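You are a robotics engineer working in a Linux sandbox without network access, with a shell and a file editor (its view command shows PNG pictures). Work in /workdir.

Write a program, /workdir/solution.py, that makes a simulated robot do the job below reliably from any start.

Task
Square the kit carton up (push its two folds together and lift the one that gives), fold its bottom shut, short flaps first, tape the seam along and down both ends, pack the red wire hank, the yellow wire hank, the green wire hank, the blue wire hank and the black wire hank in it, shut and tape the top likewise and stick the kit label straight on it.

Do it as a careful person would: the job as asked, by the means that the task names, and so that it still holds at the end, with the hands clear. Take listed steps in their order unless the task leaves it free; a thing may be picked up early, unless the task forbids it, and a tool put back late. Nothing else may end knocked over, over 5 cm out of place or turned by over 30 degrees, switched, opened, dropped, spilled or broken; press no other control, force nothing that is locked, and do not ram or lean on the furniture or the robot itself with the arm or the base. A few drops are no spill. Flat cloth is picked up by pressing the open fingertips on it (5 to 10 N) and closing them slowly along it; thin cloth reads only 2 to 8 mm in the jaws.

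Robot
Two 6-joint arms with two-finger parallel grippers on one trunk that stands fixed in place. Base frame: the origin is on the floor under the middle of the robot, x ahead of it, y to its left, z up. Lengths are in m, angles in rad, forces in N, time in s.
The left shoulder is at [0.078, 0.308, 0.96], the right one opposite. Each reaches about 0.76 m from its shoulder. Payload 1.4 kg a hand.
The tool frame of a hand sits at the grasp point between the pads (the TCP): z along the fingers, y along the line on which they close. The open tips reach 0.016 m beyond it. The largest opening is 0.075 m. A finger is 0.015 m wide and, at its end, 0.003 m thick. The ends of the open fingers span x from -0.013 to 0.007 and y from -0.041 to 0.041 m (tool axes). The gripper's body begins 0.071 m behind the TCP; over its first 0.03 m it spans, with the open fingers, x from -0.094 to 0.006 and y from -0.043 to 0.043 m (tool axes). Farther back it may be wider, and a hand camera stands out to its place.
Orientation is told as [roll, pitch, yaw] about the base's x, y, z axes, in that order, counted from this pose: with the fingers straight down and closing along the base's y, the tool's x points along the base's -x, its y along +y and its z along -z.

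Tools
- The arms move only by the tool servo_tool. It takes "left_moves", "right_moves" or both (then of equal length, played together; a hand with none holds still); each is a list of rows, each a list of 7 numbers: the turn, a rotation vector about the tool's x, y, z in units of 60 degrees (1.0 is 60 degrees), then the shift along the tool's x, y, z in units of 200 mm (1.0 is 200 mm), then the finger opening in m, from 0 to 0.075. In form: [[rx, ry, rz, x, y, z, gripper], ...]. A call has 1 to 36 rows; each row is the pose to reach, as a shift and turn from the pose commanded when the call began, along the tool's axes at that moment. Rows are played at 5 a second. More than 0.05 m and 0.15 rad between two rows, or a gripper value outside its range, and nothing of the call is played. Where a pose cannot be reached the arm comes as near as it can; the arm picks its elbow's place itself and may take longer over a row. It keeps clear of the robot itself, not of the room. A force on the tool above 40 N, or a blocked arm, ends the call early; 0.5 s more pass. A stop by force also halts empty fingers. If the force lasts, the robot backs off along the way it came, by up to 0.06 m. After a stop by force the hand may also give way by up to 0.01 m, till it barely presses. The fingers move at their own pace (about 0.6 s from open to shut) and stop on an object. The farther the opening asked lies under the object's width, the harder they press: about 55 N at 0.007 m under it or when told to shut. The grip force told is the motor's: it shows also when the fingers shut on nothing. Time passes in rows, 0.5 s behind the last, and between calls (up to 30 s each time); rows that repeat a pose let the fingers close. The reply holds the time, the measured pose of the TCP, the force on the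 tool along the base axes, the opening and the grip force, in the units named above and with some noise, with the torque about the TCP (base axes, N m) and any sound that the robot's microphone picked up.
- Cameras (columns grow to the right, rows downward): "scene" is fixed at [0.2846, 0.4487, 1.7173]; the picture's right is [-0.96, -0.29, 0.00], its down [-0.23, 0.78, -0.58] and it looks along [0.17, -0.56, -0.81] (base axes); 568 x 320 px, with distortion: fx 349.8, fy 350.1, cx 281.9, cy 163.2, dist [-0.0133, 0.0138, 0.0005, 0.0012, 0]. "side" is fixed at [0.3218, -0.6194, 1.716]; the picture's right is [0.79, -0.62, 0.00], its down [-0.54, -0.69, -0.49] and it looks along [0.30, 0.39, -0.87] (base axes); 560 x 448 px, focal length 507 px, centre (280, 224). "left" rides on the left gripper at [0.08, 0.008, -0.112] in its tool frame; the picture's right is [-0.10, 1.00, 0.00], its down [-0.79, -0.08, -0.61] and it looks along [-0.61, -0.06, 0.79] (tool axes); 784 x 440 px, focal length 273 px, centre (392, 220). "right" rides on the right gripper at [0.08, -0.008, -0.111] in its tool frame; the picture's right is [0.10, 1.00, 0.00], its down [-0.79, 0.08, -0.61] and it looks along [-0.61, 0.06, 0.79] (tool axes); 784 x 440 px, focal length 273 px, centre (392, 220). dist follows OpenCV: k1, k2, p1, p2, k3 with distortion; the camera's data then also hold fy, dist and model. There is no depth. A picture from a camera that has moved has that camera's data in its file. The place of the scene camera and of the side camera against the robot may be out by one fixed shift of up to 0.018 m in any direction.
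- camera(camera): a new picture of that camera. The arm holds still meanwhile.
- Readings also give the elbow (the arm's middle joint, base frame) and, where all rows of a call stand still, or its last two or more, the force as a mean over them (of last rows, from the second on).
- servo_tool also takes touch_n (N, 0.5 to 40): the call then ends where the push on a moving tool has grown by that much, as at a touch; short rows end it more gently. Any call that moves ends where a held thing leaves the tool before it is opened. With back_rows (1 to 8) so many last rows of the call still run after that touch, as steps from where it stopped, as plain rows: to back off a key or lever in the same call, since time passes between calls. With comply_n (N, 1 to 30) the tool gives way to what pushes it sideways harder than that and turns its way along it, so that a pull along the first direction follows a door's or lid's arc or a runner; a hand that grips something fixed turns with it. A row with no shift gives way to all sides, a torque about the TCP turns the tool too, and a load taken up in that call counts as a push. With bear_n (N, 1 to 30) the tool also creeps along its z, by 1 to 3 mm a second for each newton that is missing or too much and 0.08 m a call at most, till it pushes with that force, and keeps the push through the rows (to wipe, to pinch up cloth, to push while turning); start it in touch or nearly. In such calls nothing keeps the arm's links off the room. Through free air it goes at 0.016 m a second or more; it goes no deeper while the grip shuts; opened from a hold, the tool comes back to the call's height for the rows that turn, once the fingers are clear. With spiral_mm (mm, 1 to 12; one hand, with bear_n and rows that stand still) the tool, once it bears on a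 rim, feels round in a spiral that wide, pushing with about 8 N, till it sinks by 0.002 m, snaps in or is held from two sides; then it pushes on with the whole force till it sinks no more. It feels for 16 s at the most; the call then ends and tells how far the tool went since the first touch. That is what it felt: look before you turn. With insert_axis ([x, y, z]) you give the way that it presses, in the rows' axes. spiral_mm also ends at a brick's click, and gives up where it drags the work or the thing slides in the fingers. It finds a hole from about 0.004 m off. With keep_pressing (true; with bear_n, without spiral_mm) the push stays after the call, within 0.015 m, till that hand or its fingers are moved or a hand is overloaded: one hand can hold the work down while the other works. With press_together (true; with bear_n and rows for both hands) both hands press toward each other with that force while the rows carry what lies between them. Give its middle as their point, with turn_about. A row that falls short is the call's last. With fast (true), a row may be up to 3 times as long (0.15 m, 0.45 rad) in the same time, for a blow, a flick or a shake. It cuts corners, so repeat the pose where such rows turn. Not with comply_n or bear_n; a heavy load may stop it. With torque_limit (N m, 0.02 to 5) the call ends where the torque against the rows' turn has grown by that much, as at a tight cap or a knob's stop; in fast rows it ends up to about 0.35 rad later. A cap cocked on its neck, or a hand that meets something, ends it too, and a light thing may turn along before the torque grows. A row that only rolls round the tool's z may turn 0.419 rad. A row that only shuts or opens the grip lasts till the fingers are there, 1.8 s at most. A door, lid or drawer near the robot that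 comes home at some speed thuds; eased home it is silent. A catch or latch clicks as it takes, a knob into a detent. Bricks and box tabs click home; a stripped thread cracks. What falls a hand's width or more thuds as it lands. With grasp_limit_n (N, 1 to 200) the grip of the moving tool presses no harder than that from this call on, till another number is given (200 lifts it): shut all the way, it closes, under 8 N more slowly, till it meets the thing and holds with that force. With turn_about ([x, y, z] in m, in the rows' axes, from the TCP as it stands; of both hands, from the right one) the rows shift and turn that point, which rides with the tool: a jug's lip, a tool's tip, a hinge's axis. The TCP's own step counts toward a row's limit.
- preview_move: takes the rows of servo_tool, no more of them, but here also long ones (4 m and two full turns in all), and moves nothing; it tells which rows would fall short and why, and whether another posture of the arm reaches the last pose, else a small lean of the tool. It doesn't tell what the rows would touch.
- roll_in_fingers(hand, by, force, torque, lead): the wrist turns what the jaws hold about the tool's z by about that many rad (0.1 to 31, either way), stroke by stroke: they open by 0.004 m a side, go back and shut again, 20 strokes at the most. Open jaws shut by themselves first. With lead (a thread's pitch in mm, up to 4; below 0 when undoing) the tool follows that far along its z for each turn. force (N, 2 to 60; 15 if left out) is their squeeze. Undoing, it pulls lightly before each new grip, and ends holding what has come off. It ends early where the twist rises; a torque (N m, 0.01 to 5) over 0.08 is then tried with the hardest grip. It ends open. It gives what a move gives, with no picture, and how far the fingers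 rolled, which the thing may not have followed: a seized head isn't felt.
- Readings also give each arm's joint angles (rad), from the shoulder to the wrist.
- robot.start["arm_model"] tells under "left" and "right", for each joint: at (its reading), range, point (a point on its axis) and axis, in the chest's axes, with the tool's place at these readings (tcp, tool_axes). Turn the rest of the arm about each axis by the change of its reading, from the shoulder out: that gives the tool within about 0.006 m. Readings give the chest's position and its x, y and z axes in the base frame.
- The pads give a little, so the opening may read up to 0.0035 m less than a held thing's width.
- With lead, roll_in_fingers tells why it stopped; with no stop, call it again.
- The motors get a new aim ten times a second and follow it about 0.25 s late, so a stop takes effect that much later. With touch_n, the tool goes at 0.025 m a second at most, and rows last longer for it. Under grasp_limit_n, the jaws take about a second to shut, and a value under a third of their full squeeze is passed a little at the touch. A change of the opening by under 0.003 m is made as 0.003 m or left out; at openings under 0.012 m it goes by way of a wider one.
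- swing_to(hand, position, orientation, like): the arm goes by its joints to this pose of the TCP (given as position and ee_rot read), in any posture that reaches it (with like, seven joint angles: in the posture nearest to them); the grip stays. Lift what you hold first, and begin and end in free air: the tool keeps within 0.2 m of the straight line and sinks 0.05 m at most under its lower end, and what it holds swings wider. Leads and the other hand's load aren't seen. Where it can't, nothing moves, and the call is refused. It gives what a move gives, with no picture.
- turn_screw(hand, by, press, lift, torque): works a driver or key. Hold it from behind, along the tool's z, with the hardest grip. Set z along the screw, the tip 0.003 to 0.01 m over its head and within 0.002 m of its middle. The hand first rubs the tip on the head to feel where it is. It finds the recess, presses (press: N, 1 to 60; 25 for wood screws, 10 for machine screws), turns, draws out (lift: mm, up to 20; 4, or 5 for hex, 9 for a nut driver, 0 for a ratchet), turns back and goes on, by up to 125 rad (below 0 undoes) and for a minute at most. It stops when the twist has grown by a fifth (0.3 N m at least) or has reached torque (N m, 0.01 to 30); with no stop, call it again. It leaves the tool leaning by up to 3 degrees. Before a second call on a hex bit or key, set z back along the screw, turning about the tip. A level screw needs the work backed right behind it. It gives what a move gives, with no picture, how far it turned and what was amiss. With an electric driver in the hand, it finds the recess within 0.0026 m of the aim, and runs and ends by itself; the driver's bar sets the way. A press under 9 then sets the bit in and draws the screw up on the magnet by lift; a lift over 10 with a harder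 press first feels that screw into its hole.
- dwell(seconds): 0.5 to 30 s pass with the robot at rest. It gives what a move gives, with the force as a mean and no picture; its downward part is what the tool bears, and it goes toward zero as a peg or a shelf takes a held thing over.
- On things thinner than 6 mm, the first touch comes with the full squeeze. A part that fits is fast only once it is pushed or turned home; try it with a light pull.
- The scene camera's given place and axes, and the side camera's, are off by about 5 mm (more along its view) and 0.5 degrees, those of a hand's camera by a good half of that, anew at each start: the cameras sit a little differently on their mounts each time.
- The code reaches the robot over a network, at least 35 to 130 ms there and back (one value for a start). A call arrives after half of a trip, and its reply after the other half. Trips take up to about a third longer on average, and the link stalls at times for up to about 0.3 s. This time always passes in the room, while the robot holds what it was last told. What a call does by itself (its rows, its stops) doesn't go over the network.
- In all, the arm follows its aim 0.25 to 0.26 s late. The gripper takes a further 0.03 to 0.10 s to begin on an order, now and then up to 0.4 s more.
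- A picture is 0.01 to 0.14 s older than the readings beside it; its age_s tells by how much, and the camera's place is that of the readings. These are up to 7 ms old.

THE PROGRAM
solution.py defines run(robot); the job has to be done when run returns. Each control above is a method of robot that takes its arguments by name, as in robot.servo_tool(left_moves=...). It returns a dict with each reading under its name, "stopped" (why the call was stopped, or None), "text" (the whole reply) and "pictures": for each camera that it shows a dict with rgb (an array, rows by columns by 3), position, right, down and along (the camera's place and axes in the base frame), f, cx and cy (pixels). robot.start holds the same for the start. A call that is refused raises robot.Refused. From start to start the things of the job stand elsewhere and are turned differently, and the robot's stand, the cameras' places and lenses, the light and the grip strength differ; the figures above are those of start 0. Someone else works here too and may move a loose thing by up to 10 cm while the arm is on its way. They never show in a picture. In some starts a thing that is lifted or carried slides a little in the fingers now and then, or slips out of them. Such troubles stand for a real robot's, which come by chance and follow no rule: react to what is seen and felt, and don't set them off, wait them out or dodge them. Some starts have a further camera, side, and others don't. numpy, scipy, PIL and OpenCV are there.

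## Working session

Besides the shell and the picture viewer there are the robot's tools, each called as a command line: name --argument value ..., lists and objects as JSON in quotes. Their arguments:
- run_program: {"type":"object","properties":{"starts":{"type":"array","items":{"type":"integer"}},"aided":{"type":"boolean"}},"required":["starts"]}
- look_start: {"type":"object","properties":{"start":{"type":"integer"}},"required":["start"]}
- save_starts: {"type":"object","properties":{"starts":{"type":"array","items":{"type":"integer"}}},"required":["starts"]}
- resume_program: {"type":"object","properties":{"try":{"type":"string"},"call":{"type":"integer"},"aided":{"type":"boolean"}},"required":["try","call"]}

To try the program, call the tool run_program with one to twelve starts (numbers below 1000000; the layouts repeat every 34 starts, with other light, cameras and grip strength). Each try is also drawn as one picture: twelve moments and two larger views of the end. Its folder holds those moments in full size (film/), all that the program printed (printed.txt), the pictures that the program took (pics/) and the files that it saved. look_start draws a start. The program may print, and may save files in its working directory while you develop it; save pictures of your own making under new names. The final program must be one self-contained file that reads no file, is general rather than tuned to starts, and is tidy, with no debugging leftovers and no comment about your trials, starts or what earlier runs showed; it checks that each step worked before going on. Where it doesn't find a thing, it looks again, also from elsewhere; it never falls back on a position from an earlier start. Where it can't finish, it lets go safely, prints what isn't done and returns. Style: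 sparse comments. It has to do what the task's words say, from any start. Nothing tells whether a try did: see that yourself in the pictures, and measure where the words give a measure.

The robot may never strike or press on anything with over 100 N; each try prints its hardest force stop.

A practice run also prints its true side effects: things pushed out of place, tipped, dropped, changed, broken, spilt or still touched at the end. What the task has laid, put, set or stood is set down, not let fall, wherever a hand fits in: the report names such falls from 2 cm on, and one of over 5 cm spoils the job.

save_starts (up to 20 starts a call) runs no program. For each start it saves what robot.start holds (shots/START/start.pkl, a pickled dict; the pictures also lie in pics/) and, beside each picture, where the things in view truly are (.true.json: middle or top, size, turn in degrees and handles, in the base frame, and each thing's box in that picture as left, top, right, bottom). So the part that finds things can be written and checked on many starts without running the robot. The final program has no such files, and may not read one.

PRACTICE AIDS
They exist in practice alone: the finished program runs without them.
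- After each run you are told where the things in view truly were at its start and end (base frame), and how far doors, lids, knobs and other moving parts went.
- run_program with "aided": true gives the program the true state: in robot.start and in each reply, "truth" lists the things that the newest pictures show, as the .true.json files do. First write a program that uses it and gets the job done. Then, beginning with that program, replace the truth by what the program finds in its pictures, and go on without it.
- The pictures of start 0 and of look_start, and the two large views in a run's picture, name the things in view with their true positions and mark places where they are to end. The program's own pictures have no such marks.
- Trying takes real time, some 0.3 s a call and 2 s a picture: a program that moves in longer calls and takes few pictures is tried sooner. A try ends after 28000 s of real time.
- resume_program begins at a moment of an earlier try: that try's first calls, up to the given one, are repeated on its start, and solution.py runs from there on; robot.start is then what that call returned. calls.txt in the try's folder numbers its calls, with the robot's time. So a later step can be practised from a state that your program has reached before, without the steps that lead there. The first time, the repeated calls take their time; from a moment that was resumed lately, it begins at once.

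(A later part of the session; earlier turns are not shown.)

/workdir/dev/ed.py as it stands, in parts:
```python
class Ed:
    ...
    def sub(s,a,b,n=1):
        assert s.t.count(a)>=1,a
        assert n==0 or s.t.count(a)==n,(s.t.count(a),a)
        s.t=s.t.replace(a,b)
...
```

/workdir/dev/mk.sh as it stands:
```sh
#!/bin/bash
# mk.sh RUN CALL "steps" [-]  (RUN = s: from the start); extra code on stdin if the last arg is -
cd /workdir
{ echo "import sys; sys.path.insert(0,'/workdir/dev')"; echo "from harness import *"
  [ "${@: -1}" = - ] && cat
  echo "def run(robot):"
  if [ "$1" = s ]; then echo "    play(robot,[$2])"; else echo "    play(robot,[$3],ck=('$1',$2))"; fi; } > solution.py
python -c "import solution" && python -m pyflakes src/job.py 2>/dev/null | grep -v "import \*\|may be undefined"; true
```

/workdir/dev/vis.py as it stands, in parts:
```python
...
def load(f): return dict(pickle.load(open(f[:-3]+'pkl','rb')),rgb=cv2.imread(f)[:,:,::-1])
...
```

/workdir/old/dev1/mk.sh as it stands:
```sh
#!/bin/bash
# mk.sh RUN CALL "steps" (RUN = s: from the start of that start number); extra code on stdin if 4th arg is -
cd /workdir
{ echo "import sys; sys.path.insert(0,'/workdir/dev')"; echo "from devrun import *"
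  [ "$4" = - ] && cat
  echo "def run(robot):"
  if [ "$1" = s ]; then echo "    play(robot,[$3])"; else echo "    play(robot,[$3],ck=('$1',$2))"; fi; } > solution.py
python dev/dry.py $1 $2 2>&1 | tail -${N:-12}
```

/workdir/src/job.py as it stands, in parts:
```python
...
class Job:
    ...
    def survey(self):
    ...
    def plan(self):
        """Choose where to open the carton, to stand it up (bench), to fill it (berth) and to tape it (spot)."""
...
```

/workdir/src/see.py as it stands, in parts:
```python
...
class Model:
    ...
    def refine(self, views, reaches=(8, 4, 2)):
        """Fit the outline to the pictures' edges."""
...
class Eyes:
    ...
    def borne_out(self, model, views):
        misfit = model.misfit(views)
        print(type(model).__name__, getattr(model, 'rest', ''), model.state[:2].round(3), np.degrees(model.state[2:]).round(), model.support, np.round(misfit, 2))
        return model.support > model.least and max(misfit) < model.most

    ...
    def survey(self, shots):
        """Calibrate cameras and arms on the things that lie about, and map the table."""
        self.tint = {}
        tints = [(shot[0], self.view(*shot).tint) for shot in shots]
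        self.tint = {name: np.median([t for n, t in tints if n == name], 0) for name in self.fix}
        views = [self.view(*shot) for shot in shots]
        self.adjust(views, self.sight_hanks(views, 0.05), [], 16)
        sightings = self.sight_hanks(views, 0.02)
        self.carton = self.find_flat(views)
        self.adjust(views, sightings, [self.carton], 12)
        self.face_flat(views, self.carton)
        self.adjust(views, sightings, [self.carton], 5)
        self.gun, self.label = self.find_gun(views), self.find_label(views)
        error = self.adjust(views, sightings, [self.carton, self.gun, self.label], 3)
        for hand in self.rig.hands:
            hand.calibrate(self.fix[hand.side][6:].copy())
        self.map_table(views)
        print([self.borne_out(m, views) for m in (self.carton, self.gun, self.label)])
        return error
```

```bash
cd /workdir && sed -n 450,900p src/job.py
```

```text
            rig.go(R, R.p + 0.06 * Z)
            eyes.carton.state[:3] = *place[:2], heading(seam)
            self.locate()
        raise Failed('the box cannot be set in its place')

    def fold_pair(self, long, most, place, seam):
        """Fold two opposite flaps in, one with each hand."""
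        rig = self.rig

        def on(hand, *args, **more):
            box = self.eyes.carton
            c = at_height(box.origin, self.hinge_height() + BOARD * long)
            return self.finger_on_flap(hand, c, cross(Z, box.along()) if long else box.along(Y), (WIDE if long else LONG) / 2, *args, **more)
        for _ in range(4):
            self.carry_box(place, seam, 0.014 if long else 0.035)
            if self.confirm({h: on(h, 0, out=0.04, up=0.08) for h in self.hands}, self.hinge_height() + 0.12):
                break
        rig.move({h: [on(h, 0, out=0.03, up=0.07)] for h in self.hands})
        left_to_do = self.hands
        for _ in range(3):
            rig.move({h: [on(h, 0, out=0.02)] for h in left_to_do})
            rig.settle(*left_to_do)
            going = left_to_do
            for sweep in np.linspace(most / 16, most, 16).reshape(4, 4):
                if going:
                    rig.move({h: [on(h, a, min(a / 3, 6.5 if long else 5)) for a in sweep] for h in going}, step=0.012)
                    going = [h for h in going if norm(h.pos - h.p) < 0.026]
            left_to_do = [h for h in left_to_do if h not in going]
            if not left_to_do:
                return on
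        rig.move({h: [on(h, 0, out=0.02, up=0.02), on(h, 0, out=0.04, up=0.08)] for h in self.hands}, step=0.015)

    def fold_short(self):
        """Fold the short flaps so far in that they spring back to level."""
        rig, eyes = self.rig, self.eyes
        place, seam = (self.berth, -self.left.arm.outward(self.berth)) if eyes.carton.sealed else (self.bench, Y)
        for _ in range(3):
            on = self.fold_pair(False, 157, place, seam)
            if on:
                rig.call('dwell', seconds=5)
                rig.move({h: [on(h, 125), on(h, 100), on(h, 70, up=0.04)] for h in self.hands}, step=0.012)
            folded = copy(eyes.carton)
            folded.state[[4, 6]] = rad(87)
            self.overlook(folded.origin, 0.27)
            self.locate(folded, eyes.carton)
            if eyes.carton.state[[4, 6]].min() > rad(76):
                return
        raise Failed('the short flaps do not stay folded')

    def lid(self):
        """Middle of the shut flaps' top, the seam's direction and the one to its left."""
        box = self.eyes.carton
        return at_height(box.origin, self.hinge_height() + 0.005), box.along(), cross(Z, box.along())

    def bar(self, along, across, up=0.0, force=0.0, lean=55):
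        """The shut left fingers, laid from the left onto the top of the box."""
        c, s, w = self.lid()
        return tip(c + along * s + across * w + (up + 0.003) * Z, tool_axes(leaning(-w, lean) + 0.3 * s, x=-s), 0, -force * Z)

    def fold_long(self):
        """Shut the long flaps and leave the left fingers lying across both."""
        rig, eyes, L, R = self.rig, self.eyes, self.left, self.right
        for _ in range(3):
            if self.fold_pair(True, 92, self.spot, seam_at(R, self.spot, eyes.carton.sealed)):
                w, shut = self.lid()[2], copy(eyes.carton)
                rig.move({L: [self.bar(-0.005, 0.025, 0.008, 2, 40), self.bar(-0.05, 0.02, 0.008, 2), self.bar(-0.055, -0.015, 0.007, 2),
                              self.bar(-0.055, -0.015, 0, 11.5)]}, step=0.015)
                rig.move({R: [(R.p + 0.04 * Z - 0.03 * w, None, None), (R.p + 0.1 * Z - 0.12 * w, None, OPEN)]})
                shut.state[4:] = np.pi / 2
                if eyes.see_carton(shut) and eyes.carton.state[4:].min() > rad(78):
                    return
                self.let_go_of_lid()
            self.sprung_open()
            if eyes.carton.state[[4, 6]].min() < rad(84) and eyes.carton.state[[5, 7]].max() < rad(25):
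                self.fold_short()
        raise Failed('the long flaps cannot be shut')

    def let_go_of_lid(self):
        L = self.left
        self.rig.move({L: [(L.p + 0.025 * Z, None, None), self.bar(-0.06, 0.18, 0.12, lean=35)]})

    def sprung_open(self):
        """Find the box again after its long flaps were let go."""
        shapes = [copy(self.eyes.carton) for _ in range(4)]
        for shape, angles in zip(shapes, product((45, 10), (45, 10))):
            shape.state[[5, 7]] = rad(angles)
        self.overlook(shapes[0].origin, 0.27)
        if not self.eyes.find_carton(shapes):
            self.locate(*shapes)

    def gun_pose(self, gun, up=0.0):
        return gun.origin + gun.axes @ GRIP + up * Z, gun.axes @ GUN_HAND

    def has_gun(self):
        return 0.016 < self.right.opening < 0.028

    def take_gun(self):
        """Grip it by its handle and bring it over the box; lay it back and grip anew if it slides in the fingers."""
        rig, eyes, R = self.rig, self.eyes, self.right
        for attempt in range(8):
            gun = eyes.gun
            rig.travel({R: [(*self.gun_pose(gun, 0.13), OPEN)]})
            rig.settle(R)
            if not eyes.see_fixture('gun', eyes.find_gun):
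                rig.travel({R: [self.gaze(R, gun.origin + 0.05 * (attempt % 3 - 1) * Y, 0.33)]})
                eyes.see_fixture('gun', eyes.find_gun)
                continue
            print('gun moved', eyes.gun.state - gun.state)
            if gun.gap(eyes.gun) > 0.02:
                continue
            self.gun_rest = self.gun_rest if self.gun_fell else eyes.gun
            rig.go(R, *self.gun_pose(eyes.gun, 0.06))
            rig.settle(R)
            rig.go(R, *self.gun_pose(eyes.gun), step=0.015)
            rig.go(R, g=0, hold=3)
            if self.has_gun():
                butt, self.gun_fell = eyes.butt(), False
                R.weight = 4.5, GUN_HAND.T @ (vec(-0.005, -0.01, 0.026) - GRIP)
                rig.go(R, R.p + 0.2 * Z)
                rig.travel({R: [self.roller_pose(0.13, 0.02, 28)]})
                slid = norm(eyes.butt() - butt)
                print('slid', slid)
                if self.has_gun() and slid < 25:
                    return
                self.put_gun_back()
            else:
                rig.go(R, g=OPEN, hold=3)
                rig.go(R, R.p + 0.1 * Z)
        raise Failed('the tape gun cannot be gripped')

    def put_gun_back(self):
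        rig, R = self.rig, self.right
        p, rot = self.gun_pose(self.gun_rest)
        rig.travel({R: [(p + 0.24 * Z, rot, None), (p + 0.12 * Z, rot, None)]})
        if self.has_gun():
            rig.go(R, p + 0.02 * Z)
            rig.settle(R)
            rig.go(R, p - 0.002 * Z, step=0.005)
        R.weight, self.gun_fell = None, not self.has_gun()
        if not self.gun_fell:
            rig.go(R, p, hold=2)
            rig.go(R, g=0.06, hold=3)
        rig.go(R, p + 0.12 * Z, g=0.06)

    def roller_pose(self, along, up, tilt, down=0, ahead=0, aside=0.0):
        """Waypoint with the gun's roller on the seam, pressing down and ahead with these forces."""
        c, s, w = self.lid()
        e1, e2 = leaning(s, tilt), leaning(s, tilt + 90)
        G, force = np.column_stack([e1, e2, cross(e1, e2)]), ahead * s - down * Z
        lever = G @ (ROLLER - GRIP)
        return c + along * s + aside * w + (0.012 + up) * Z - lever, G @ GUN_HAND, None, np.r_[force, cross(lever, force)]

    def roller(self):
        """Where the roller is, in the terms of roller_pose: along, aside and up."""
        c, s, w = self.lid()
        return np.array([s, w, Z]) @ (self.right.pos + self.right.rot @ GUN_HAND.T @ (ROLLER - GRIP) - c) - 0.012 * Z

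    def tape(self):
        """Stick the end on the far wall, roll up it, along the seam and down the near wall, and tip the blade in."""
        rig, L, R = self.rig, self.left, self.right
        s, trim = self.lid()[1], 0

        def roll(*poses, **options):
            nonlocal trim
            rig.heard = ''
            rig.move({R: [self.roller_pose(*pose, aside=trim) for pose in poses]}, **{'step': 0.008, **options})
            print('roller', self.roller())
            trim = np.clip(trim - 0.5 * self.roller()[1], -0.012, 0.012)
            return rig.heard

        def brace(force):
            rig.go(L, push=force * s - 11 * Z)
        rig.move({R: [self.roller_pose(0.13, -0.066, 17)]}, step=0.02)
        rig.settle(R)
        brace(4)
        held = L.pos
        roll((0.112, -0.066, 17), (0.112, -0.066, 17, 0, -5), step=0.006, hold=3)
        stuck = 'rip' in roll((0.112, -0.025, 20, -2, -5), (0.112, -0.018, 21, -2), (0.115, 0.012, 25), (0.09, 0.012, 25))
        roll((0.085, 0, 25, 7, -1), (0.06, 0, 27, 7, -2))
        roll((0.03, 0, 30, 7, -2))
        self.eyes.carton.state[:2] += ((L.pos - held) @ s * s)[:2]
        rig.move({L: [self.bar(-0.055, -0.015, 0.022), self.bar(-0.06, 0.05, 0.022), self.bar(-0.06, 0.05, 0.004), self.bar(-0.06, 0.05, 0, 12)]}, step=0.015)
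        roll((-0.025, 0, 38, 7, -2))
        roll((-0.075, 0, 46, 7, -2))
        roll((-0.095, 0, 49, 4, -2), (-0.127, 0.002, 50, 0, -2))
        edge = -0.127
        while self.roller()[0] > -0.121 and edge > -0.15:
            edge -= 0.007
            roll((edge, 0.002, 50, 0, -2))
        brace(-3)
        roll((edge + 0.003, -0.03, 50, 2, -1), (-0.112, -0.036, 50, 2, 1), (-0.112, -0.04, 50, 1, 5))
        roll((-0.112, -0.078, 50, 2, 5))
        cut = roll((-0.112, -0.078, 38, 0, 4), swing=0.04, hold=2).count('snap')
        rig.move({R: [self.roller_pose(-0.135, -0.072, 38), self.roller_pose(-0.135, 0.03, 30)]}, step=0.02)
        self.let_go_of_lid()
        print('heard', stuck, cut)
        return stuck and cut

    def tape_shows(self):
        """True if the lid is shut and tape shows all along the seam and down the near wall."""
        eyes, L, R = self.eyes, self.left, self.right
        c, s, w = self.lid()
        self.fly({R: (c - 0.17 * s - 0.04 * w + 0.1 * Z, facing(s, 10), OPEN), L: self.gaze(L, c + 0.06 * w)}, c[2] + 0.08)
        if not eyes.see_carton(eyes.carton):
            return False
        c, s, w = self.lid()
        seam = np.array([c + a * s + b * w for a in np.linspace(-0.09, 0.09, 19) for b in (-0.008, 0.008)])
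        covered = np.any([view.shows('tape', seam) for view in eyes.views.values()], 0).mean()
        view = eyes.views['right']
        wall = np.array([[c - 0.1 * s + b * w - d * Z for d in np.linspace(0.014, 0.034, 12)] for b in np.linspace(-0.055, 0.055, 45)])
        redness = view.sample(view.redness, view.project(wall)).mean(1)
        tail = redness[18:27].mean() - np.r_[redness[:5], redness[-5:]].mean()
        print('cover', covered, tail)
        return covered > 0.9 and tail > 0.07

    def seal(self):
        rig, eyes, L = self.rig, self.eyes, self.left
        for _ in range(3):
            self.take_gun()
            sounded_right = self.tape()
            self.put_gun_back()
            if self.tape_shows() and sounded_right:
                return
            self.fly({self.right: self.home(self.right)})
            if eyes.see_carton(eyes.carton) and eyes.carton.state[4:].min() > rad(78):
                self.fly({L: self.bar(-0.055, -0.015, 0.06)}, self.hinge_height() + 0.08)
                rig.move({L: [self.bar(-0.055, -0.015, 0.005), self.bar(-0.055, -0.015, 0, 11.5)]}, step=0.015)
            else:
                self.sprung_open()
                self.fold_long()
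        raise Failed('the tape does not lie as it should')

    def tip_over(self):
        """Hang the box between two fingertips, so that it swings onto its far end wall, and set it down."""
        rig, eyes = self.rig, self.eyes

        def pose(h, middle, gap=0.0, squeeze=0.0):
            inward = -h.sign * across
            R = tool_axes(leaning(inward, 44) + 0.35 * ahead, x=-ahead)
            return tip(middle - (WIDE / 2 + 0.004 + gap) * inward, R, 0, squeeze * inward)

        def through(*steps, **options):
            rig.move({h: [pose(h, *step) for step in steps] for h in self.hands}, **options)
        for _ in range(5):
            if eyes.carton.rest == 'on end':
                return
            c, ahead, across = self.lid()
            if not self.confirm({h: pose(h, c - 0.06 * ahead + 0.05 * Z, 0.06) for h in self.hands}):
                continue
            c, ahead, across = self.lid()
            start = at_height(c, TABLE + 0.102) - 0.06 * ahead
            end = at_height(c, TABLE + 0.158) + max(-0.025, eyes.front + 0.1 - c[0]) * ahead
            through((start, 0.02))
            rig.settle(*self.hands)
            through((start,), (start, 0, 8), step=0.006, hold=2)
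            through((start + 0.05 * Z + 0.015 * ahead, 0, 8), (start + 0.09 * Z + 0.025 * ahead, 0, 8),
                    (start + 0.122 * Z + 0.025 * ahead, 0, 8), (end + 0.06 * Z + 0.015 * ahead, 0, 8), step=0.012, hold=3)
            through((end + 0.02 * Z + 0.015 * ahead, 0, 8), (end, 0, 8), step=0.008)
            through((end, 0, 1), (end, 0.025), (end + 0.09 * Z, 0.06), step=0.015)
            self.locate(Carton('on end', end, heading(across), sealed=True, give=(2, 4, 4)), eyes.carton)
        raise Failed('the box cannot be turned over')

    def set_upright(self):
        """Take the box that lies on its end wall by the upper flap and stand it on its bottom."""
        rig, L, R = self.rig, self.left, self.right
        for _ in range(5):
            box = self.eyes.carton
            if box.rest == 'upright':
                return
            u, v = -box.axes.T[:2]

            def pitch(angle):
                return turn(u, -rad(angle)) @ tool_axes(v * np.cos(rad(10)) - u * np.sin(rad(10)), x=u)
            grip = at_height(box.origin, TABLE + 0.205) + 0.01 * u - 0.097 * v
            back = -0.05 * pitch(25)[:, 2]
            if not self.confirm({L: (vec(0.36, 0.15, 1.02), DOWN, None), R: (grip + back + 0.06 * u + 0.04 * Z, pitch(40), 0.05)}):
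                continue
            rig.go(R, grip + back, pitch(25))
            rig.settle(R)
            rig.go(R, grip)
            rig.go(R, g=0, hold=4)
            out = L.arm.outward(self.berth)
            top = at_height(self.berth, TABLE + 0.147) + 0.102 * out
            hang = turn(Z, heading(out) - heading(v)) @ pitch(90)
            rig.move({R: [(grip + 0.05 * Z + 0.03 * v, pitch(45), 0), (grip + 0.04 * Z + 0.08 * v, pitch(80), 0), (top + 0.08 * Z, hang, 0)]})
            rig.go(R, top, step=0.01)
            rig.go(R, g=0.04, hold=3)
            rig.go(R, top + 0.08 * Z)
            self.locate(Carton('upright', self.berth, heading(out), sealed=True, give=(2, 6, 6)), box)
        raise Failed('the box cannot be stood on its bottom')

    def put_in(self, along, across, height):
        """Lower the held hank into the box, the hand's camera astride a long flap."""
        rig, L, box = self.rig, self.left, self.eyes.carton
        side = np.sign(across) * cross(Z, box.along(box.origin - L.arm.base))
        self.over(L, box.origin, tool_axes(leaning(box.along(box.origin - L.arm.base), 20), x=side), None, 1.0)
        self.eyes.see_carton(box)
        box = self.eyes.carton
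        if L.opening < 0.03:
            L.was_holding = False
            return
        L.was_holding = True
        out = box.along(box.origin - L.arm.base)
        side = np.sign(across) * cross(Z, out)
        slot = at_height(box.origin, TABLE + height) + along * out + abs(across) * side
        for lean in range(12 * (along > 0), 36, 2):
            R = tool_axes(leaning(out, lean) + (0.03 if abs(across) > 0.03 else -0.18) * side, x=side)
            if L.arm.ik(*tip(slot, R)[:2])[1] > 0.05:
                break
        entry = np.clip(0.09 * np.tan(rad(lean)) - along, -0.01, 0.025) * out
        way = [tip(at_height(slot, TABLE + z) + k * entry - back * side, R)
               for z, k, back in ((0.19, 1, 0.025), (0.14, 1, 0.022), (0.095, 1, 0.003), (0.06, 1, 0), (height, 0, 0))]
        rig.move({L: way[:1]}, step=0.015)
        rig.move({L: way[1:]}, step=0.012)
        rig.go(L, g=min(L.opening + 0.012, OPEN), hold=2)
        rig.move({L: way[3::-1]}, step=0.02)

    def shows_in_box(self, colour):
        L, box = self.left, self.eyes.carton
        self.rig.go(L, at_height(L.p, max(L.p[2], SAFE)), g=OPEN)
        floor = box.origin + sheet((0.08, 0.052), box.state[2]) + 0.03 * Z
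        view = self.eyes.look('left')[0]
        print('in box', colour, [int(view.shows(c, floor).sum()) for c in COLOURS])
        return L.was_holding

    def pack(self):
        eyes, L, R = self.eyes, self.left, self.right
        for colour, slot in zip(COLOURS, SLOTS):
            for _ in range(5):
                self.carry_box(self.berth, -L.arm.outward(self.berth), 0.035)
                watch = self.gaze(R, eyes.carton.origin - 0.08 * Y + 0.08 * Z, 0.3)
                if norm(R.p - watch[0]) > 0.03:
                    self.fly({R: watch})
                if self.take_hank(colour, SAFE) is R:
                    self.park(R, colour, [block(p, SAFE, radius=0.125) for p in (eyes.carton.origin, self.spot)], SAFE)
                    continue
                self.put_in(*slot)
                if self.shows_in_box(colour):
                    break
                self.find_hank(colour, L)
            else:
                raise Failed(f'the {colour} hank cannot be put in')
            del eyes.hanks[colour]

    def label_pose(self, hold, up, slope, g=0.0):
        """Waypoint of the hand that lays the label on the flap at its side, the label's far end first."""
        hand, roll, skew = hold
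        c, s, w = self.lid()
        toward, hanging = turn(Z, rad(skew)) @ s, 0.08 * turn(w, rad(slope + 2)) @ s
        ahead = min(-up / hanging[2], 1) ** 2 * (0.08 * s - hanging * LEVEL) - 0.035 * s
        return tip(c + 0.032 * hand.sign * w + ahead + up * Z, turn(w, rad(slope)) @ tool_axes(toward, x=roll * cross(Z, toward)), g, None, -roll)

    def label_grip(self):
        """The hand, with its roll and skew against the label, that best pinches the label's end and lays it; and its pose."""
        label, lid = self.eyes.label, self.lid()[0][2]
        end = at_height(label.origin, LABEL_Z) - 0.034 * label.axes[:, 0]
        blocks, points, options = self.eyes.carton.blocks() + label.blocks()[:1], hand_points(0.026), []
        points = points[(points[:, 2] < -0.02) & (points[:, 2] > -0.15)]
        for hand, roll, pitch, skew in product(self.hands, (1, -1), (15, 25, 35, 45, 55), (-45, -30, -15, 0, 15, 30)):
            toward = turn(Z, rad(skew)) @ label.axes[:, 0]
            p, R = tip(end, tool_axes(leaning(toward, 90 - pitch), x=roll * cross(Z, toward)))[:2]
            laying = [self.label_pose((hand, roll, skew), *how)[:2] for how in ((0.017, 44), (0.1, 40), (0.012, 80))]
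            margin = min(hand.arm.ik(*pose)[1] for pose in [(p, R), (p - 0.03 * R[:, 2], R), (p + 0.06 * Z, R), *laying])
            room = min(clearance(p + points @ R.T, blocks).min(), (laying[0][0] + points @ laying[0][1].T)[:, 2].min() - lid + 0.01)
            options.append((pitch + 0.8 * abs(skew) + 300 * short_of(margin, 0.15) + 3000 * short_of(room, 0.016), (hand, roll, skew), end, R))
        print('grip', min(options, key=lambda o: o[0])[0])
        return min(options, key=lambda o: o[0])[1:]

    def see_label(self):
        """Look at the feeder and the box: True if the label is on the feeder."""
        eyes, L, R = self.eyes, self.left, self.right
        self.fly({L: self.gaze(L, at_height(eyes.label.origin, LABEL_Z) + 0.05 * Y), R: self.gaze(R, self.lid()[0] - 0.05 * Y)})
        return eyes.see_fixture('label', eyes.find_label)

    def take_label(self):
        rig, eyes = self.rig, self.eyes
        for _ in range(5):
            label, (hold, end, R) = eyes.label, self.label_grip()
            hand, other = hold[0], self.hands[hold[0] is self.left]
            print(hand.side, hold[1:], np.degrees(np.arcsin(-R[2, 2])))
            self.fly({other: self.gaze(other, vec(0.45, 0.15 * other.sign, 0.84))})
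            self.fly({hand: tip(end - 0.03 * R[:, 2] + 0.12 * Z, R, 0.026)})
            rig.move({hand: [tip(end - 0.03 * R[:, 2] + 0.05 * Z, R)]}, step=0.02)
            rig.settle(hand)
            if not eyes.see_fixture('label', eyes.find_label):
                self.see_label()
            elif label.gap(eyes.label) < 0.015:
                break
        else:
            raise Failed('the label is not to be seen on the feeder')
        print('label moved', eyes.label.state - label.state)
        end, R = end + eyes.label.origin - label.origin, turn(Z, eyes.label.state[2] - label.state[2]) @ R
        rig.move({hand: [tip(end - 0.03 * R[:, 2], R)]}, step=0.015)
        rig.settle(hand)
        rig.move({hand: [tip(end, R)]}, step=0.008)
        rig.go(hand, g=0, hold=3)
        rig.move({hand: [tip(end + up * Z + ahead * R[:, 2] * LEVEL, R) for up, ahead in ((0.02, 0.003), (0.05, 0.01), (0.11, 0))]}, step=0.008)
        self.hold = hold

    def lay_label(self):
        """Lay it down; the open fingers, tipped steeply, peel off its glue."""
        rig, hold = self.rig, self.hold
        hand = hold[0]
        rig.travel({hand: [self.label_pose(hold, 0.11, 40)]})
        self.eyes.see_carton(self.eyes.carton)
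        rig.move({hand: [self.label_pose(hold, up, 40) for up in (0.11, 0.07)]}, step=0.015)
        rig.settle(hand)
        rig.move({hand: [self.label_pose(hold, up, slope) for up, slope in ((0.05, 40), (0.04, 40), (0.028, 42), (0.016, 44))]}, step=0.006)
        rig.move({hand: [self.label_pose(hold, up, slope, 0.016) for up, slope in ((0.016, 44), (0.014, 60), (0.009, 80))]}, step=0.003)
        back = -0.02 * self.lid()[1]
        rig.move({hand: [(hand.p + 0.02 * Z + back / 2, None, None), (hand.p + 0.08 * Z + back, None, None)]}, step=0.008)

    def label_on_lid(self):
        self.overlook(self.eyes.carton.origin, 0.25)
        self.locate()
        c, s, w = self.lid()
        views, label = self.eyes.look(), Label(*(c + 0.032 * self.hold[0].sign * w)[:2], heading(s))
        label.height = c[2]
        return label if self.eyes.borne_out(label.search(views, step=0.012).refine(views), views) else None

    def rub_label(self, label):
        rig, R, (s, w) = self.rig, self.right, label.axes.T[:2]

        def on(along, across, up=0.0, force=0.0):
            return tip(at_height(label.origin, label.height + 0.002 + up) + along * s + across * w, facing(s, 12), 0, -force * Z)
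        self.fly({self.left: self.home(self.left), R: on(0, 0, 0.05)})
        strokes = (0, 0), (0.04, 0), (0.04, 0.018), (-0.04, 0.018), (-0.04, -0.018), (0.04, -0.018), (0.03, 0), (-0.04, 0)
        rig.move({R: [on(0, 0, 0.01), on(0, 0)] + [on(*p, 0, 6) for p in strokes] + [on(-0.04, 0, 0.01), on(-0.04, 0, 0.06)]}, step=0.008)

    def stick_label(self):
        if not self.see_label():
            raise Failed('the label is not to be seen on the feeder')
        self.locate()
        for _ in range(3):
            self.take_label()
            self.lay_label()
            label = self.label_on_lid()
            if label:
                self.rub_label(label)
                print('skew', np.degrees(wrap(self.label_on_lid().state[2] - self.eyes.carton.state[2], np.pi)))
                return
            if not self.see_label():
                break
        raise Failed('the label did not stick')

    def finish(self):
        self.fly({h: self.home(h) for h in self.hands})
```

```bash
cd /workdir && cat dev/harness.py dev/dry.py dev/sum.py dev/lg.sh dev/dd.sh dev/off.py
```

```text
"""Development only: logging, checkpoints."""
import sys; sys.path[:0]=['/workdir/src','/workdir/dev']
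import pickle,time,os,glob,json,re,traceback
from job import *
import see,motion,job as jobmod
np.set_printoptions(precision=3,suppress=True,linewidth=200)
STD={'stopped','text','time_s','chest position','chest axes','truth','pictures','taken'}
def short(n): return ''.join(w[0] for w in n.replace('kit carton ','').replace('back','Kack').split()).upper()
def truth_line(tr):
    out=[];ang=[]
    for t in tr or []:
        if t['name']=='kit carton': out.append(f"C{t['centre']} yaw{t.get('yaw')} tilt{t.get('tilt')}")
        elif 'now' in t: ang.append(f"{short(t['name'])}={t['now']:.0f}") if abs(t['now'])>=0.5 and short(t['name']) not in('KW',) else 0
    return ' '.join(out+sorted(ang))
def tidy(o): return re.sub(r'(?<=\S) +(?=[\d\]-])',' ',o).replace('[ ','[')
def where(up=0):
    fs=[f for f in traceback.extract_stack() if f.filename.endswith(('job.py','solution.py')) and not (up and f.name in('fly','over','confirm','roll','through','land'))]
    return f'{fs[-1].name}:{fs[-1].lineno}' if fs else ''
class LogRig(Rig):
    def __init__(s,robot):
        super().__init__(robot); s.n=0; s.was={}; s.truth=robot.start.get('truth'); s.f=open('replies.pkl','wb'); s.seen=list(s.truth or [])
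    def call(s,name,**k):
        s.n+=1
        try: r=super().call(name,**k)
        except s.robot.Refused as e:
            print(f'#{s.n} {name} REFUSED',e); raise
        pickle.dump((s.n,name,k,{a:b for a,b in r.items() if a!='pictures'},{h.side:dict(vars(h)) for h in s.hands}),s.f); s.f.flush()
        if r.get('truth'):
            s.truth=r['truth']; s.seen=[t for t in s.seen if t['name'] not in [u['name'] for u in s.truth]]+s.truth
        if name=='camera':
            p=r['pictures'][k['camera']]
            cv2.imwrite(f"c{s.n:03d}_{k['camera']}.jpg",p['rgb'][:,:,::-1],[1,97])
            pickle.dump({a:b for a,b in p.items() if a!='rgb'},open(f"c{s.n:03d}_{k['camera']}.pkl",'wb'))
            o=f"#{s.n} cam {k['camera']}"
        else: o=f"#{s.n} t{r.get('time_s')} {where()} "+('' if name=='servo_tool' else name)
        for H in s.hands:
            h=H.side
            if (h+'_moves' in k or k.get('hand')==h or name=='dwell') and h+'_position' in r:
                o+=f" {h[0].upper()}{H.pos} F{H.force.round()} o{H.opening} e{((H.pos-H.p)*1000).round().astype(int)}{np.degrees(log_rot(H.rot@H.R.T)).round().astype(int)}"
        ex={a:b for a,b in r.items() if a not in STD and not a.startswith(('left_','right_')) and 'joints allow' not in a and a!='stops so far'}
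        if r.get('stopped'): o+=f" STOP {r['stopped']}"
        if ex: o+=f" {ex}"
        tl=truth_line(r.get('truth'))
        cur=dict(re.findall(r'([A-Z]+)=(-?\d+)',tl)); head=re.match(r'C\[.*?tilt\S+',tl); cur['C']=head[0] if head else s.was.get('C','')
        num=lambda t:vec(*map(float,re.findall(r'-?\d+\.?\d*',t)))
        new={k:v for k,v in cur.items() if v and (k not in s.was or np.abs((num(v)-num(s.was[k]))*((1e3,1e3,1e3,1,1) if k=='C' else 1)).max()>1.5)}
        if new: o+='  | '+' '.join(v if k=='C' else f'{k}={v}' for k,v in new.items()); s.was.update(new)
        print(tidy(o),flush=True); return r
def T(rig,name): return [t for t in rig.truth or [] if name in t['name']]
class Keep(pickle.Pickler):
    def persistent_id(s,o): return 'rig' if isinstance(o,Rig) else 'eyes' if isinstance(o,Eyes) else o.side if isinstance(o,Hand) else None
def save(job):
    rig=job.rig
    Keep(open(f'ck{rig.n}.pkl','wb')).dump((rig.n,rig.heard,[vars(h) for h in rig.hands],{k:v for k,v in vars(job.eyes).items() if k!='views'},vars(job))); print('CHECKPOINT',rig.n)
def restore(job,ck):
    rig=job.rig
    class Take(pickle.Unpickler):
        def persistent_load(s,k): return {'rig':rig,'eyes':job.eyes,'left':rig.left,'right':rig.right}[k]
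    rig.n,rig.heard,hands,eyes,own=Take(open(sorted(glob.glob(f'/workdir/runs/{ck[0]}*/ck{ck[1]}.pkl'))[0],'rb')).load()
    for h,d in zip(rig.hands,hands): vars(h).update(d)
    vars(job.eyes).update(eyes); vars(job).update(own)
def _print(*a,**k): builtins.print(*[round(float(x),3) if isinstance(x,float) else x for x in a],**k)
import builtins; see.print=jobmod.print=_print
def play(robot,steps,ck=None,make=LogRig):
    if make is LogRig: sys.stdout=open('log.txt','w',buffering=1)
    job=Job(make(robot))
    if robot.start.get('truth') and not hasattr(Job,'tape0'):
        Job.tape0=Job.tape
        def tape(s): snap(s,'scene'); return s.tape0()
        Job.tape=tape
    if ck: restore(job,ck)
    for st in steps:
        name,*args=st if isinstance(st,tuple) else (st,); print('==',getattr(name,'__name__',name),*args)
        try: (name(job,*args) if callable(name) else getattr(job,name)(*args))
        except Exception as e:
            print(traceback.format_exc()[-900:]); print('FAILED',repr(e),file=sys.__stdout__); break
        save(job)
    return job
def report(job):
    E=job.eyes; th=job.rig.seen; o=''
    HK=[vec(*t['centre']) for t in th if 'hank' in t['name']]
    if HK: o+='hk '+' '.join(f"{c[:3]}{min(((p-h)[:2]*1000 for h in HK),key=norm).round().astype(int)}" for c,p in E.hanks.items())
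    for t in th:
        a=rad(t.get('yaw',0)); u=az(a)
        if t['name']=='kit carton' and E.carton.rest=='lying': m,p=E.carton,vec(*t['centre'])+.0715*u
        elif 'gun' in t['name']: m,p=E.gun,vec(*t['centre'])+.0345*u+.008*cross(Z,u)
        elif t['name']=='kit label': m,p,a=E.label,vec(*t['centre']),a+np.pi/2
        else: continue
        o+=f" {type(m).__name__}{(((m.state[:3]-p)@turn(Z,a))[:2]*1000).round().astype(int)}{np.degrees(wrap(m.state[2]-a)):.1f}"
    print(tidy(o))
def snap(job,*cams):
    for c in cams or ('left','right','scene'): job.rig.call('camera',camera=c)
def watch(job,where_,*cams):
    """take pictures after every move made in the named functions"""
    rig=job.rig; old=rig.play
    def play_(plans,**k):
        ok=old(plans,**k)
        if where().split(':')[0] in where_: snap(job,*cams)
        return ok
    rig.play=play_
def ends(job):
    """look at both end walls"""
    rig,L,R=job.rig,job.left,job.right; c,s,w=job.lid()
    rig.travel({R:[(c-.17*s-.04*w+.12*Z,facing(s,10),OPEN),(c-.17*s-.03*w-.01*Z,facing(s,10),OPEN)],
                L:[(L.p+.05*Z,None,None),(c+.15*s+.1*w+.05*Z,tool_axes(leaning(L.arm.outward(c+.15*s+.1*w),30),x=unit(w+.7*s)),OPEN)]})
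    snap(job,'right','left')
    rig.travel({R:[(c-.17*s-.04*w+.12*Z,None,None)],L:[(L.p+.08*Z,None,None)]})
ALL=['survey',report,'plan','clear_hanks','square_up','stand_up','fold_short','fold_long','seal','tip_over','set_upright','pack','fold_short','fold_long','seal','stick_label','finish']
def rest(name,second=False):
    i=[k for k,n in enumerate(ALL) if n==name][-1 if second else 0]; return ALL[i:]
"""Ideal robot and eyes: reach of all steps in each layout."""
from world import *
import io,contextlib
ALL=['plan','clear_hanks','square_up','stand_up','fold_short','fold_long','seal','tip_over','set_upright','pack','fold_short','fold_long','seal','stick_label','finish']
def dry(s,steps=ALL):
    J=world(s); rig,E=J.rig,J.eyes; log=[]
    for h in rig.hands: h.p,h.R=J.home(h)[:2]; h.pos,h.rot=h.p,h.R
    def play(plans,**k):
        for h in plans:
            h.q=h.goal; h.pos,h.rot=h.p,h.R; g0=h.g; h.g=plans[h][-1][1]; w=where()
            if g0!=h.g: h.opening=h.g or (.05 if any(n in w for n in('hank','put_in')) else .0217 if 'gun' in w else 0)
            if h.side=='left' and 'squeeze' in w:
                c,u=E.carton.origin,E.carton.axes[:,0]; h.pos=h.pos-u*max(0,(tip_of(h)-c)@u+.172)
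        return True
    old=rig.move
    def move(paths,**k):
        w=where(1)
        for h,path in paths.items():
            p,R=h.p,h.R
            for b in path if k.get('step')!=.045 else path[-1:]:
                p,R=p if b[0] is None else b[0],R if b[1] is None else b[1]; Re=h.arm.eased(p,R)
                g=h.g if b[2] is None else b[2]; fx=E.label.blocks()[:1]+E.fixtures()[-1:]+([] if 'gun' in w or h.weight else E.gun.blocks())
                log.append((w,h.side,h.arm.ik(p,Re)[1],np.degrees(norm(log_rot(R.T@Re))),p,room(p,Re,g,TRUNK),1 if 'label' in w else room(p,Re,g,fx)))
        return old(paths,**k)
    rig.play,rig.move,rig.settle,rig.call=play,move,lambda *a,**k:None,lambda *a,**k:{}
    def see_carton(g,*a): E.carton=copy(g); return True
    J.tape_shows=lambda:J.fly({J.right:(lambda c,s,w:(c-.17*s-.04*w+.1*Z,facing(s,10),OPEN))(*J.lid()),J.left:J.gaze(J.left,J.lid()[0]+.06*J.lid()[2])}) or True; oldt=J.tape; J.tape=lambda:oldt() or True
    E.see_carton=see_carton; E.see_hank=lambda *a:True; E.see_fixture=lambda *a:True; E.butt=lambda:0*X; E.look=lambda *a:[]
    E.borne_out=lambda *a:True; Label.search=Label.refine=lambda s,*a,**k:s
    def draw(hand,c,height,old=J.draw_in): old(hand,c,height); E.hanks[c]=E.hanks[c]-.08*hand.arm.outward(E.hanks[c])
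    J.draw_in=draw; err=''
    with contextlib.redirect_stdout(io.StringIO()):
        for st in steps:
            try: getattr(J,st)()
            except Failed as e: err=f'{st} {e} '+traceback.format_exc().split('job.py", line ')[-1].split('\n')[0]; break
    return J,log,err
if __name__=='__main__':
    for s in map(int,sys.argv[1:]) if sys.argv[1:] else range(34):
        J,log,err=dry(s); bad={}
        near_={}
        for w,h,m,e,p,b,f in log:
            if b<.012: near_['B'+w+h[0]]=min(near_.get('B'+w+h[0],99),round(b*1000))
            if f<.005: near_['F'+w+h[0]]=min(near_.get('F'+w+h[0],99),round(f*1000))
            if m<0 or e>16: k=w+h[0]; bad[k]=min(bad.get(k,(1,0)),(round(m*100),-round(e)))
        print(s,err,' '.join(f'{k}{v[0]}/{-v[1]}' for k,v in bad.items()),*[f'{k}={v}' for k,v in near_.items()])
import sys,glob,re
# sum.py RUN [v]: one line a step
for d in sorted(glob.glob(f'/workdir/runs/{sys.argv[1]}*')):
    try: L=open(d+'/log.txt').read().split('\n')
    except OSError: print(d,'no log'); continue
    o=d.split('/')[-1]+':'; fits=[]; t=0
    def flush():
        global o,fits
        if fits: o+=f' [{len(fits)}x s{min(f[0] for f in fits)} m{max(f[1] for f in fits)*100:.0f}]'
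        fits=[]
    for l in L:
        m=re.match(r'#\d+ t(\d+)',l); t=m[1] if m else t
        if l.startswith('=='): flush(); o+=' '+l[3:] if l[3:] not in('report','plan','survey','finish') else ''
        elif l.startswith('CHECKP'): flush(); o+='@'+l.split()[1] if not o.endswith('@'+l.split()[1]) else ''
        elif l.startswith('Carton'):
            m=re.search(r'\] (\d+) \[(\S+) +(\S+?) *\]$',l); fits.append((int(m[1]),max(float(m[2]),float(m[3]))))
        elif l.startswith(('Gun','Label')): o+=' '+l[0]+re.search(r'\] (\d+ \[.*)$',l)[1].replace('0.','.')
        elif l.startswith(('cover','heard','skew','survey','Failed','kin.Failed','left','right')) or 'Error' in l: o+=' {'+re.sub(r' +',' ',l.split(' butt')[0]).replace('0.','.')+'}'
        elif 'STOP' in l: o+=' STOP'+l.split()[0]+':'+l.split()[2]
        elif 'out of reach' in l: o+=' REACH'+l.split()[0]+':'+l.split()[2]+'('+(re.findall(r'row \d+: ([^;)]*)',l) or [''])[0][:40]+')'
        elif 'REFUSED' in l: o+=' REFUSED'+l.split()[0]
        elif l.startswith('#') and ('thud' in l or 'held' in l or 'left the' in l): o+=' !'+l.split()[0]+':'+l.split()[2]
    flush(); print(o,'t',t,'\n')
#!/bin/bash
cd /workdir; d=$(ls -d runs/${2:-}* | tail -1); echo $d; cat $d/log.txt | sed 's/ o0.0 / /g; s/{.stops so far.*//; s/STOP stopped in row/STOP/; s/\([^0-9]\)0\.\([0-9]\)/\1.\2/g; s/\. / /g; s/\.\]/]/g; s/the force on the tool passed its limit/force/; s/the arm was blocked.*/blocked/' | sed "s/ o.02[12][0-9]*//; s/ {.stopped in.*|/ |/" | grep -v "cam [a-z]*$\|CHECKP" | cut -c1-${1:-190} | head -${H:-70}
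cd /workdir/dev; (python dry.py $(seq 0 16) > ../out/d1.txt 2>&1 & python dry.py $(seq 17 33) > ../out/d2.txt 2>&1; wait); cat ../out/d1.txt ../out/d2.txt | cut -c1-300 | grep -v "^[0-9]* *$" | tail -40
"""Offline: a job as it was at a checkpoint, and the views of that run."""
from rep import *
import types
def job_at(run,ck):
    st=pickle.load(open('/workdir/shots/0/start.pkl','rb')); J=Job(Rig(types.SimpleNamespace(start=st))); restore(J,(run,ck)); return J
def views(J,run,a,b,*cams):
    out=[]
    for f in sorted(glob.glob(f'/workdir/runs/{run}/c[0-9]*.pkl')):
        n,cam=f.split('/')[-1][1:-4].split('_')
        if a<=int(n)<=b and (not cams or cam in cams):
            p=pickle.load(open(f,'rb')); p['rgb']=cv2.imread(f[:-3]+'jpg')[:,:,::-1].copy(); v=J.eyes.view(cam,p,0); v.rgb,v.n=p['rgb'],int(n); out.append(v)
    return out
def patch(v,o,a,b,na,nb):
    P=o+np.linspace(0,1,na)[None,:,None]*a+np.linspace(0,1,nb)[:,None,None]*b; uv=v.project(P).astype('f4')
    return cv2.remap(v.rgb,uv[...,0],uv[...,1],cv2.INTER_LINEAR)
```

```bash
cd /workdir && python - <<'E'
import sys; sys.path.insert(0,'dev')
from ed import Ed
with Ed('see.py') as e:
    e.sub("print([self.borne_out(m, views) for m in (self.carton, self.gun, self.label)])","print([self.borne_out(copy(m).refine(views, [2]), views) for m in (self.carton, self.gun, self.label)])")
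E
sed -i 's/    J.draw_in=draw; err=/    J.shows_in_box=lambda c:True; J.draw_in=draw; err=/' dev/dry.py; cat dev/ed.py dev/rep.py dev/world.py; cd dev; time python dry.py 10 1
```

```text
class Ed:
    def __init__(s,p): s.p='/workdir/src/'+p; s.t=open(s.p).read()
    def __enter__(s): return s
    def __exit__(s,e,*a):
        if e is None: open(s.p,'w').write(s.t)
    def sub(s,a,b,n=1):
        assert s.t.count(a)>=1,a
        assert n==0 or s.t.count(a)==n,(s.t.count(a),a)
        s.t=s.t.replace(a,b)
    def span(s,a,b,new):
        i=s.t.index(a); j=s.t.index(b,i+1) if b else len(s.t); s.t=s.t[:i]+new+s.t[j:]
from harness import *
def replies(run):
    f=open(sorted(glob.glob(f'/workdir/runs/{run}*/replies.pkl'))[0],'rb')
    while True:
        try: yield pickle.load(f)
        except EOFError: return
if __name__=='__main__':
    last={}
    for n,name,k,r,h in replies(sys.argv[1]):
        for t in r.get('truth') or []:
            if any(a in t['name'] for a in sys.argv[2:]) and norm(vec(*t['centre'])-last.get(t['name'],0*X))>.004: print(n,t['name'],t['centre'],t.get('yaw'),t.get('tilt')); last[t['name']]=vec(*t['centre'])
"""Offline: a job with true places and rough table edges for each layout."""
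from geo import *
from lay import things
import types
def world(s):
    f=f'/workdir/out/world{s}.pkl'; st=pickle.load(open(f'/workdir/shots/{s}/start.pkl','rb'))
    job=Job(Rig(types.SimpleNamespace(start=st))); E=job.eyes; th=things(s); g=lambda n:[t for t in th if t['name']==n or n in('gun','hank') and n in t['name']]
    if g('kit carton'): t=g('kit carton')[0]; a=rad(t['yaw']); E.carton=flat_at(vec(*t['centre'])+.0715*az(a),a)
    else: E.carton=flat_at(vec(.42,-.2,0),rad(-173))
    if g('gun'): t=g('gun')[0]; a=rad(t['yaw']); E.gun=Gun(*(vec(*t['centre'])+.0345*az(a)+.008*cross(Z,az(a)))[:2],a)
    else:
        fg=f'/workdir/out/gun{s}.pkl'
        if not os.path.exists(fg): pickle.dump(E.find_gun([E.view(k,p,0) for k,p in st['pictures'].items()]).state,open(fg,'wb'))
        E.gun=Gun(*pickle.load(open(fg,'rb')))
    t=g('kit label')[0]; E.label=Label(*t['centre'][:2],rad(t['yaw']+90))
    E.hanks={c:at_height(t['centre'],HANK_Z) for c,t in zip(COLOURS,g('hank'))}
    if not os.path.exists(f):
        E.map_table([E.view(k,p,0) for k,p in st['pictures'].items()]*4); pickle.dump((E.front,E.side,E.back),open(f,'wb'))
    E.front,E.side,E.back=pickle.load(open(f,'rb'))
    return job
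if __name__=='__main__':
    for s in range(34):
        E=world(s).eyes; print(s,np.round([E.front,E.side,E.back],2),E.gun.state.round(2),end='; ')
10  fold_pair:467l1/0 Fsqueeze_open:329r=3 Fsqueeze_open:337r=3 Fsqueeze_open:347r=3 Fsqueeze_open:350r=3 Btape:641r=7 Bfold_pair:475l=6 Btape:640r=3
1   Fsqueeze_open:329r=3 Fsqueeze_open:337r=3 Fsqueeze_open:347r=3 Fsqueeze_open:350r=3 Btape:641r=8 Btape:640r=3
real	0m14.939s
user	0m13.928s
sys	0m0.385s
```

```bash
cd /workdir/dev && ls ../runs | tail -13 && ls ../runs/089_start44 | head -30 && cat > t45.py <<'E'
from off import *
run=sys.argv[1]; s=int(run.split('start')[1])%34
st=pickle.load(open(f'/workdir/shots/{s}/start.pkl','rb')); J=Job(Rig(types.SimpleNamespace(start=st)))
shots=[]
for f in sorted(glob.glob(f'/workdir/runs/{run}/c[0-9]*.pkl')):
    n,cam=f.split('/')[-1][1:-4].split('_')
    p=pickle.load(open(f,'rb')); p['rgb']=cv2.imread(f[:-3]+'jpg')[:,:,::-1].copy(); shots.append((cam,p,0))
J.eyes.fixed=[c for c,_,_ in shots if c not in SIDES]; J.eyes.fix={n:np.zeros(15 if n in SIDES else 6) for n in [*SIDES,*J.eyes.fixed]}
print(J.eyes.survey(shots)); J.plan()
E
time python t45.py 089_start44
```

```text
088_start0
089_start35
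089_start43
089_start44
089_start46
089_start49
089_start54
089_start55
089_start56
089_start59
089_start60
089_start64
089_start66
c002_left.jpg
c002_left.pkl
c003_right.jpg
c003_right.pkl
c005_left.jpg
c005_left.pkl
c006_right.jpg
c006_right.pkl
c008_left.jpg
c008_left.pkl
c009_right.jpg
c009_right.pkl
c011_left.jpg
c011_left.pkl
c012_right.jpg
c012_right.pkl
c014_left.jpg
c014_left.pkl
c015_right.jpg
c015_right.pkl
c017_scene.jpg
c017_scene.pkl
c018_side.jpg
c018_side.pkl
calls.txt
film
film.png
log.txt
pics
printed.txt
Carton lying [ 0.401 -0.251] [-5.  2. -0.  0. -0.  0.] 600 [0.01 0.01]
Gun  [ 0.495 -0.479] [10.] 192 [0.   0.03]
Label  [ 0.508 -0.066] [-10.] 190 [0.12 0.02]
[np.True_, np.True_, np.True_]
0.8291682200420624
plan [ 0.33 -0.23  0.74] [ 0.34 -0.15  0.74] [ 0.33 -0.14  0.74] [ 0.47 -0.22  0.74]
real	0m8.808s
user	0m9.355s
sys	0m0.252s
```

```bash
cd /workdir && dev/mk.sh s "*ALL" && cat solution.py
```

```text
import sys; sys.path.insert(0,'/workdir/dev')
from harness import *
def run(robot):
    play(robot,[*ALL])
```

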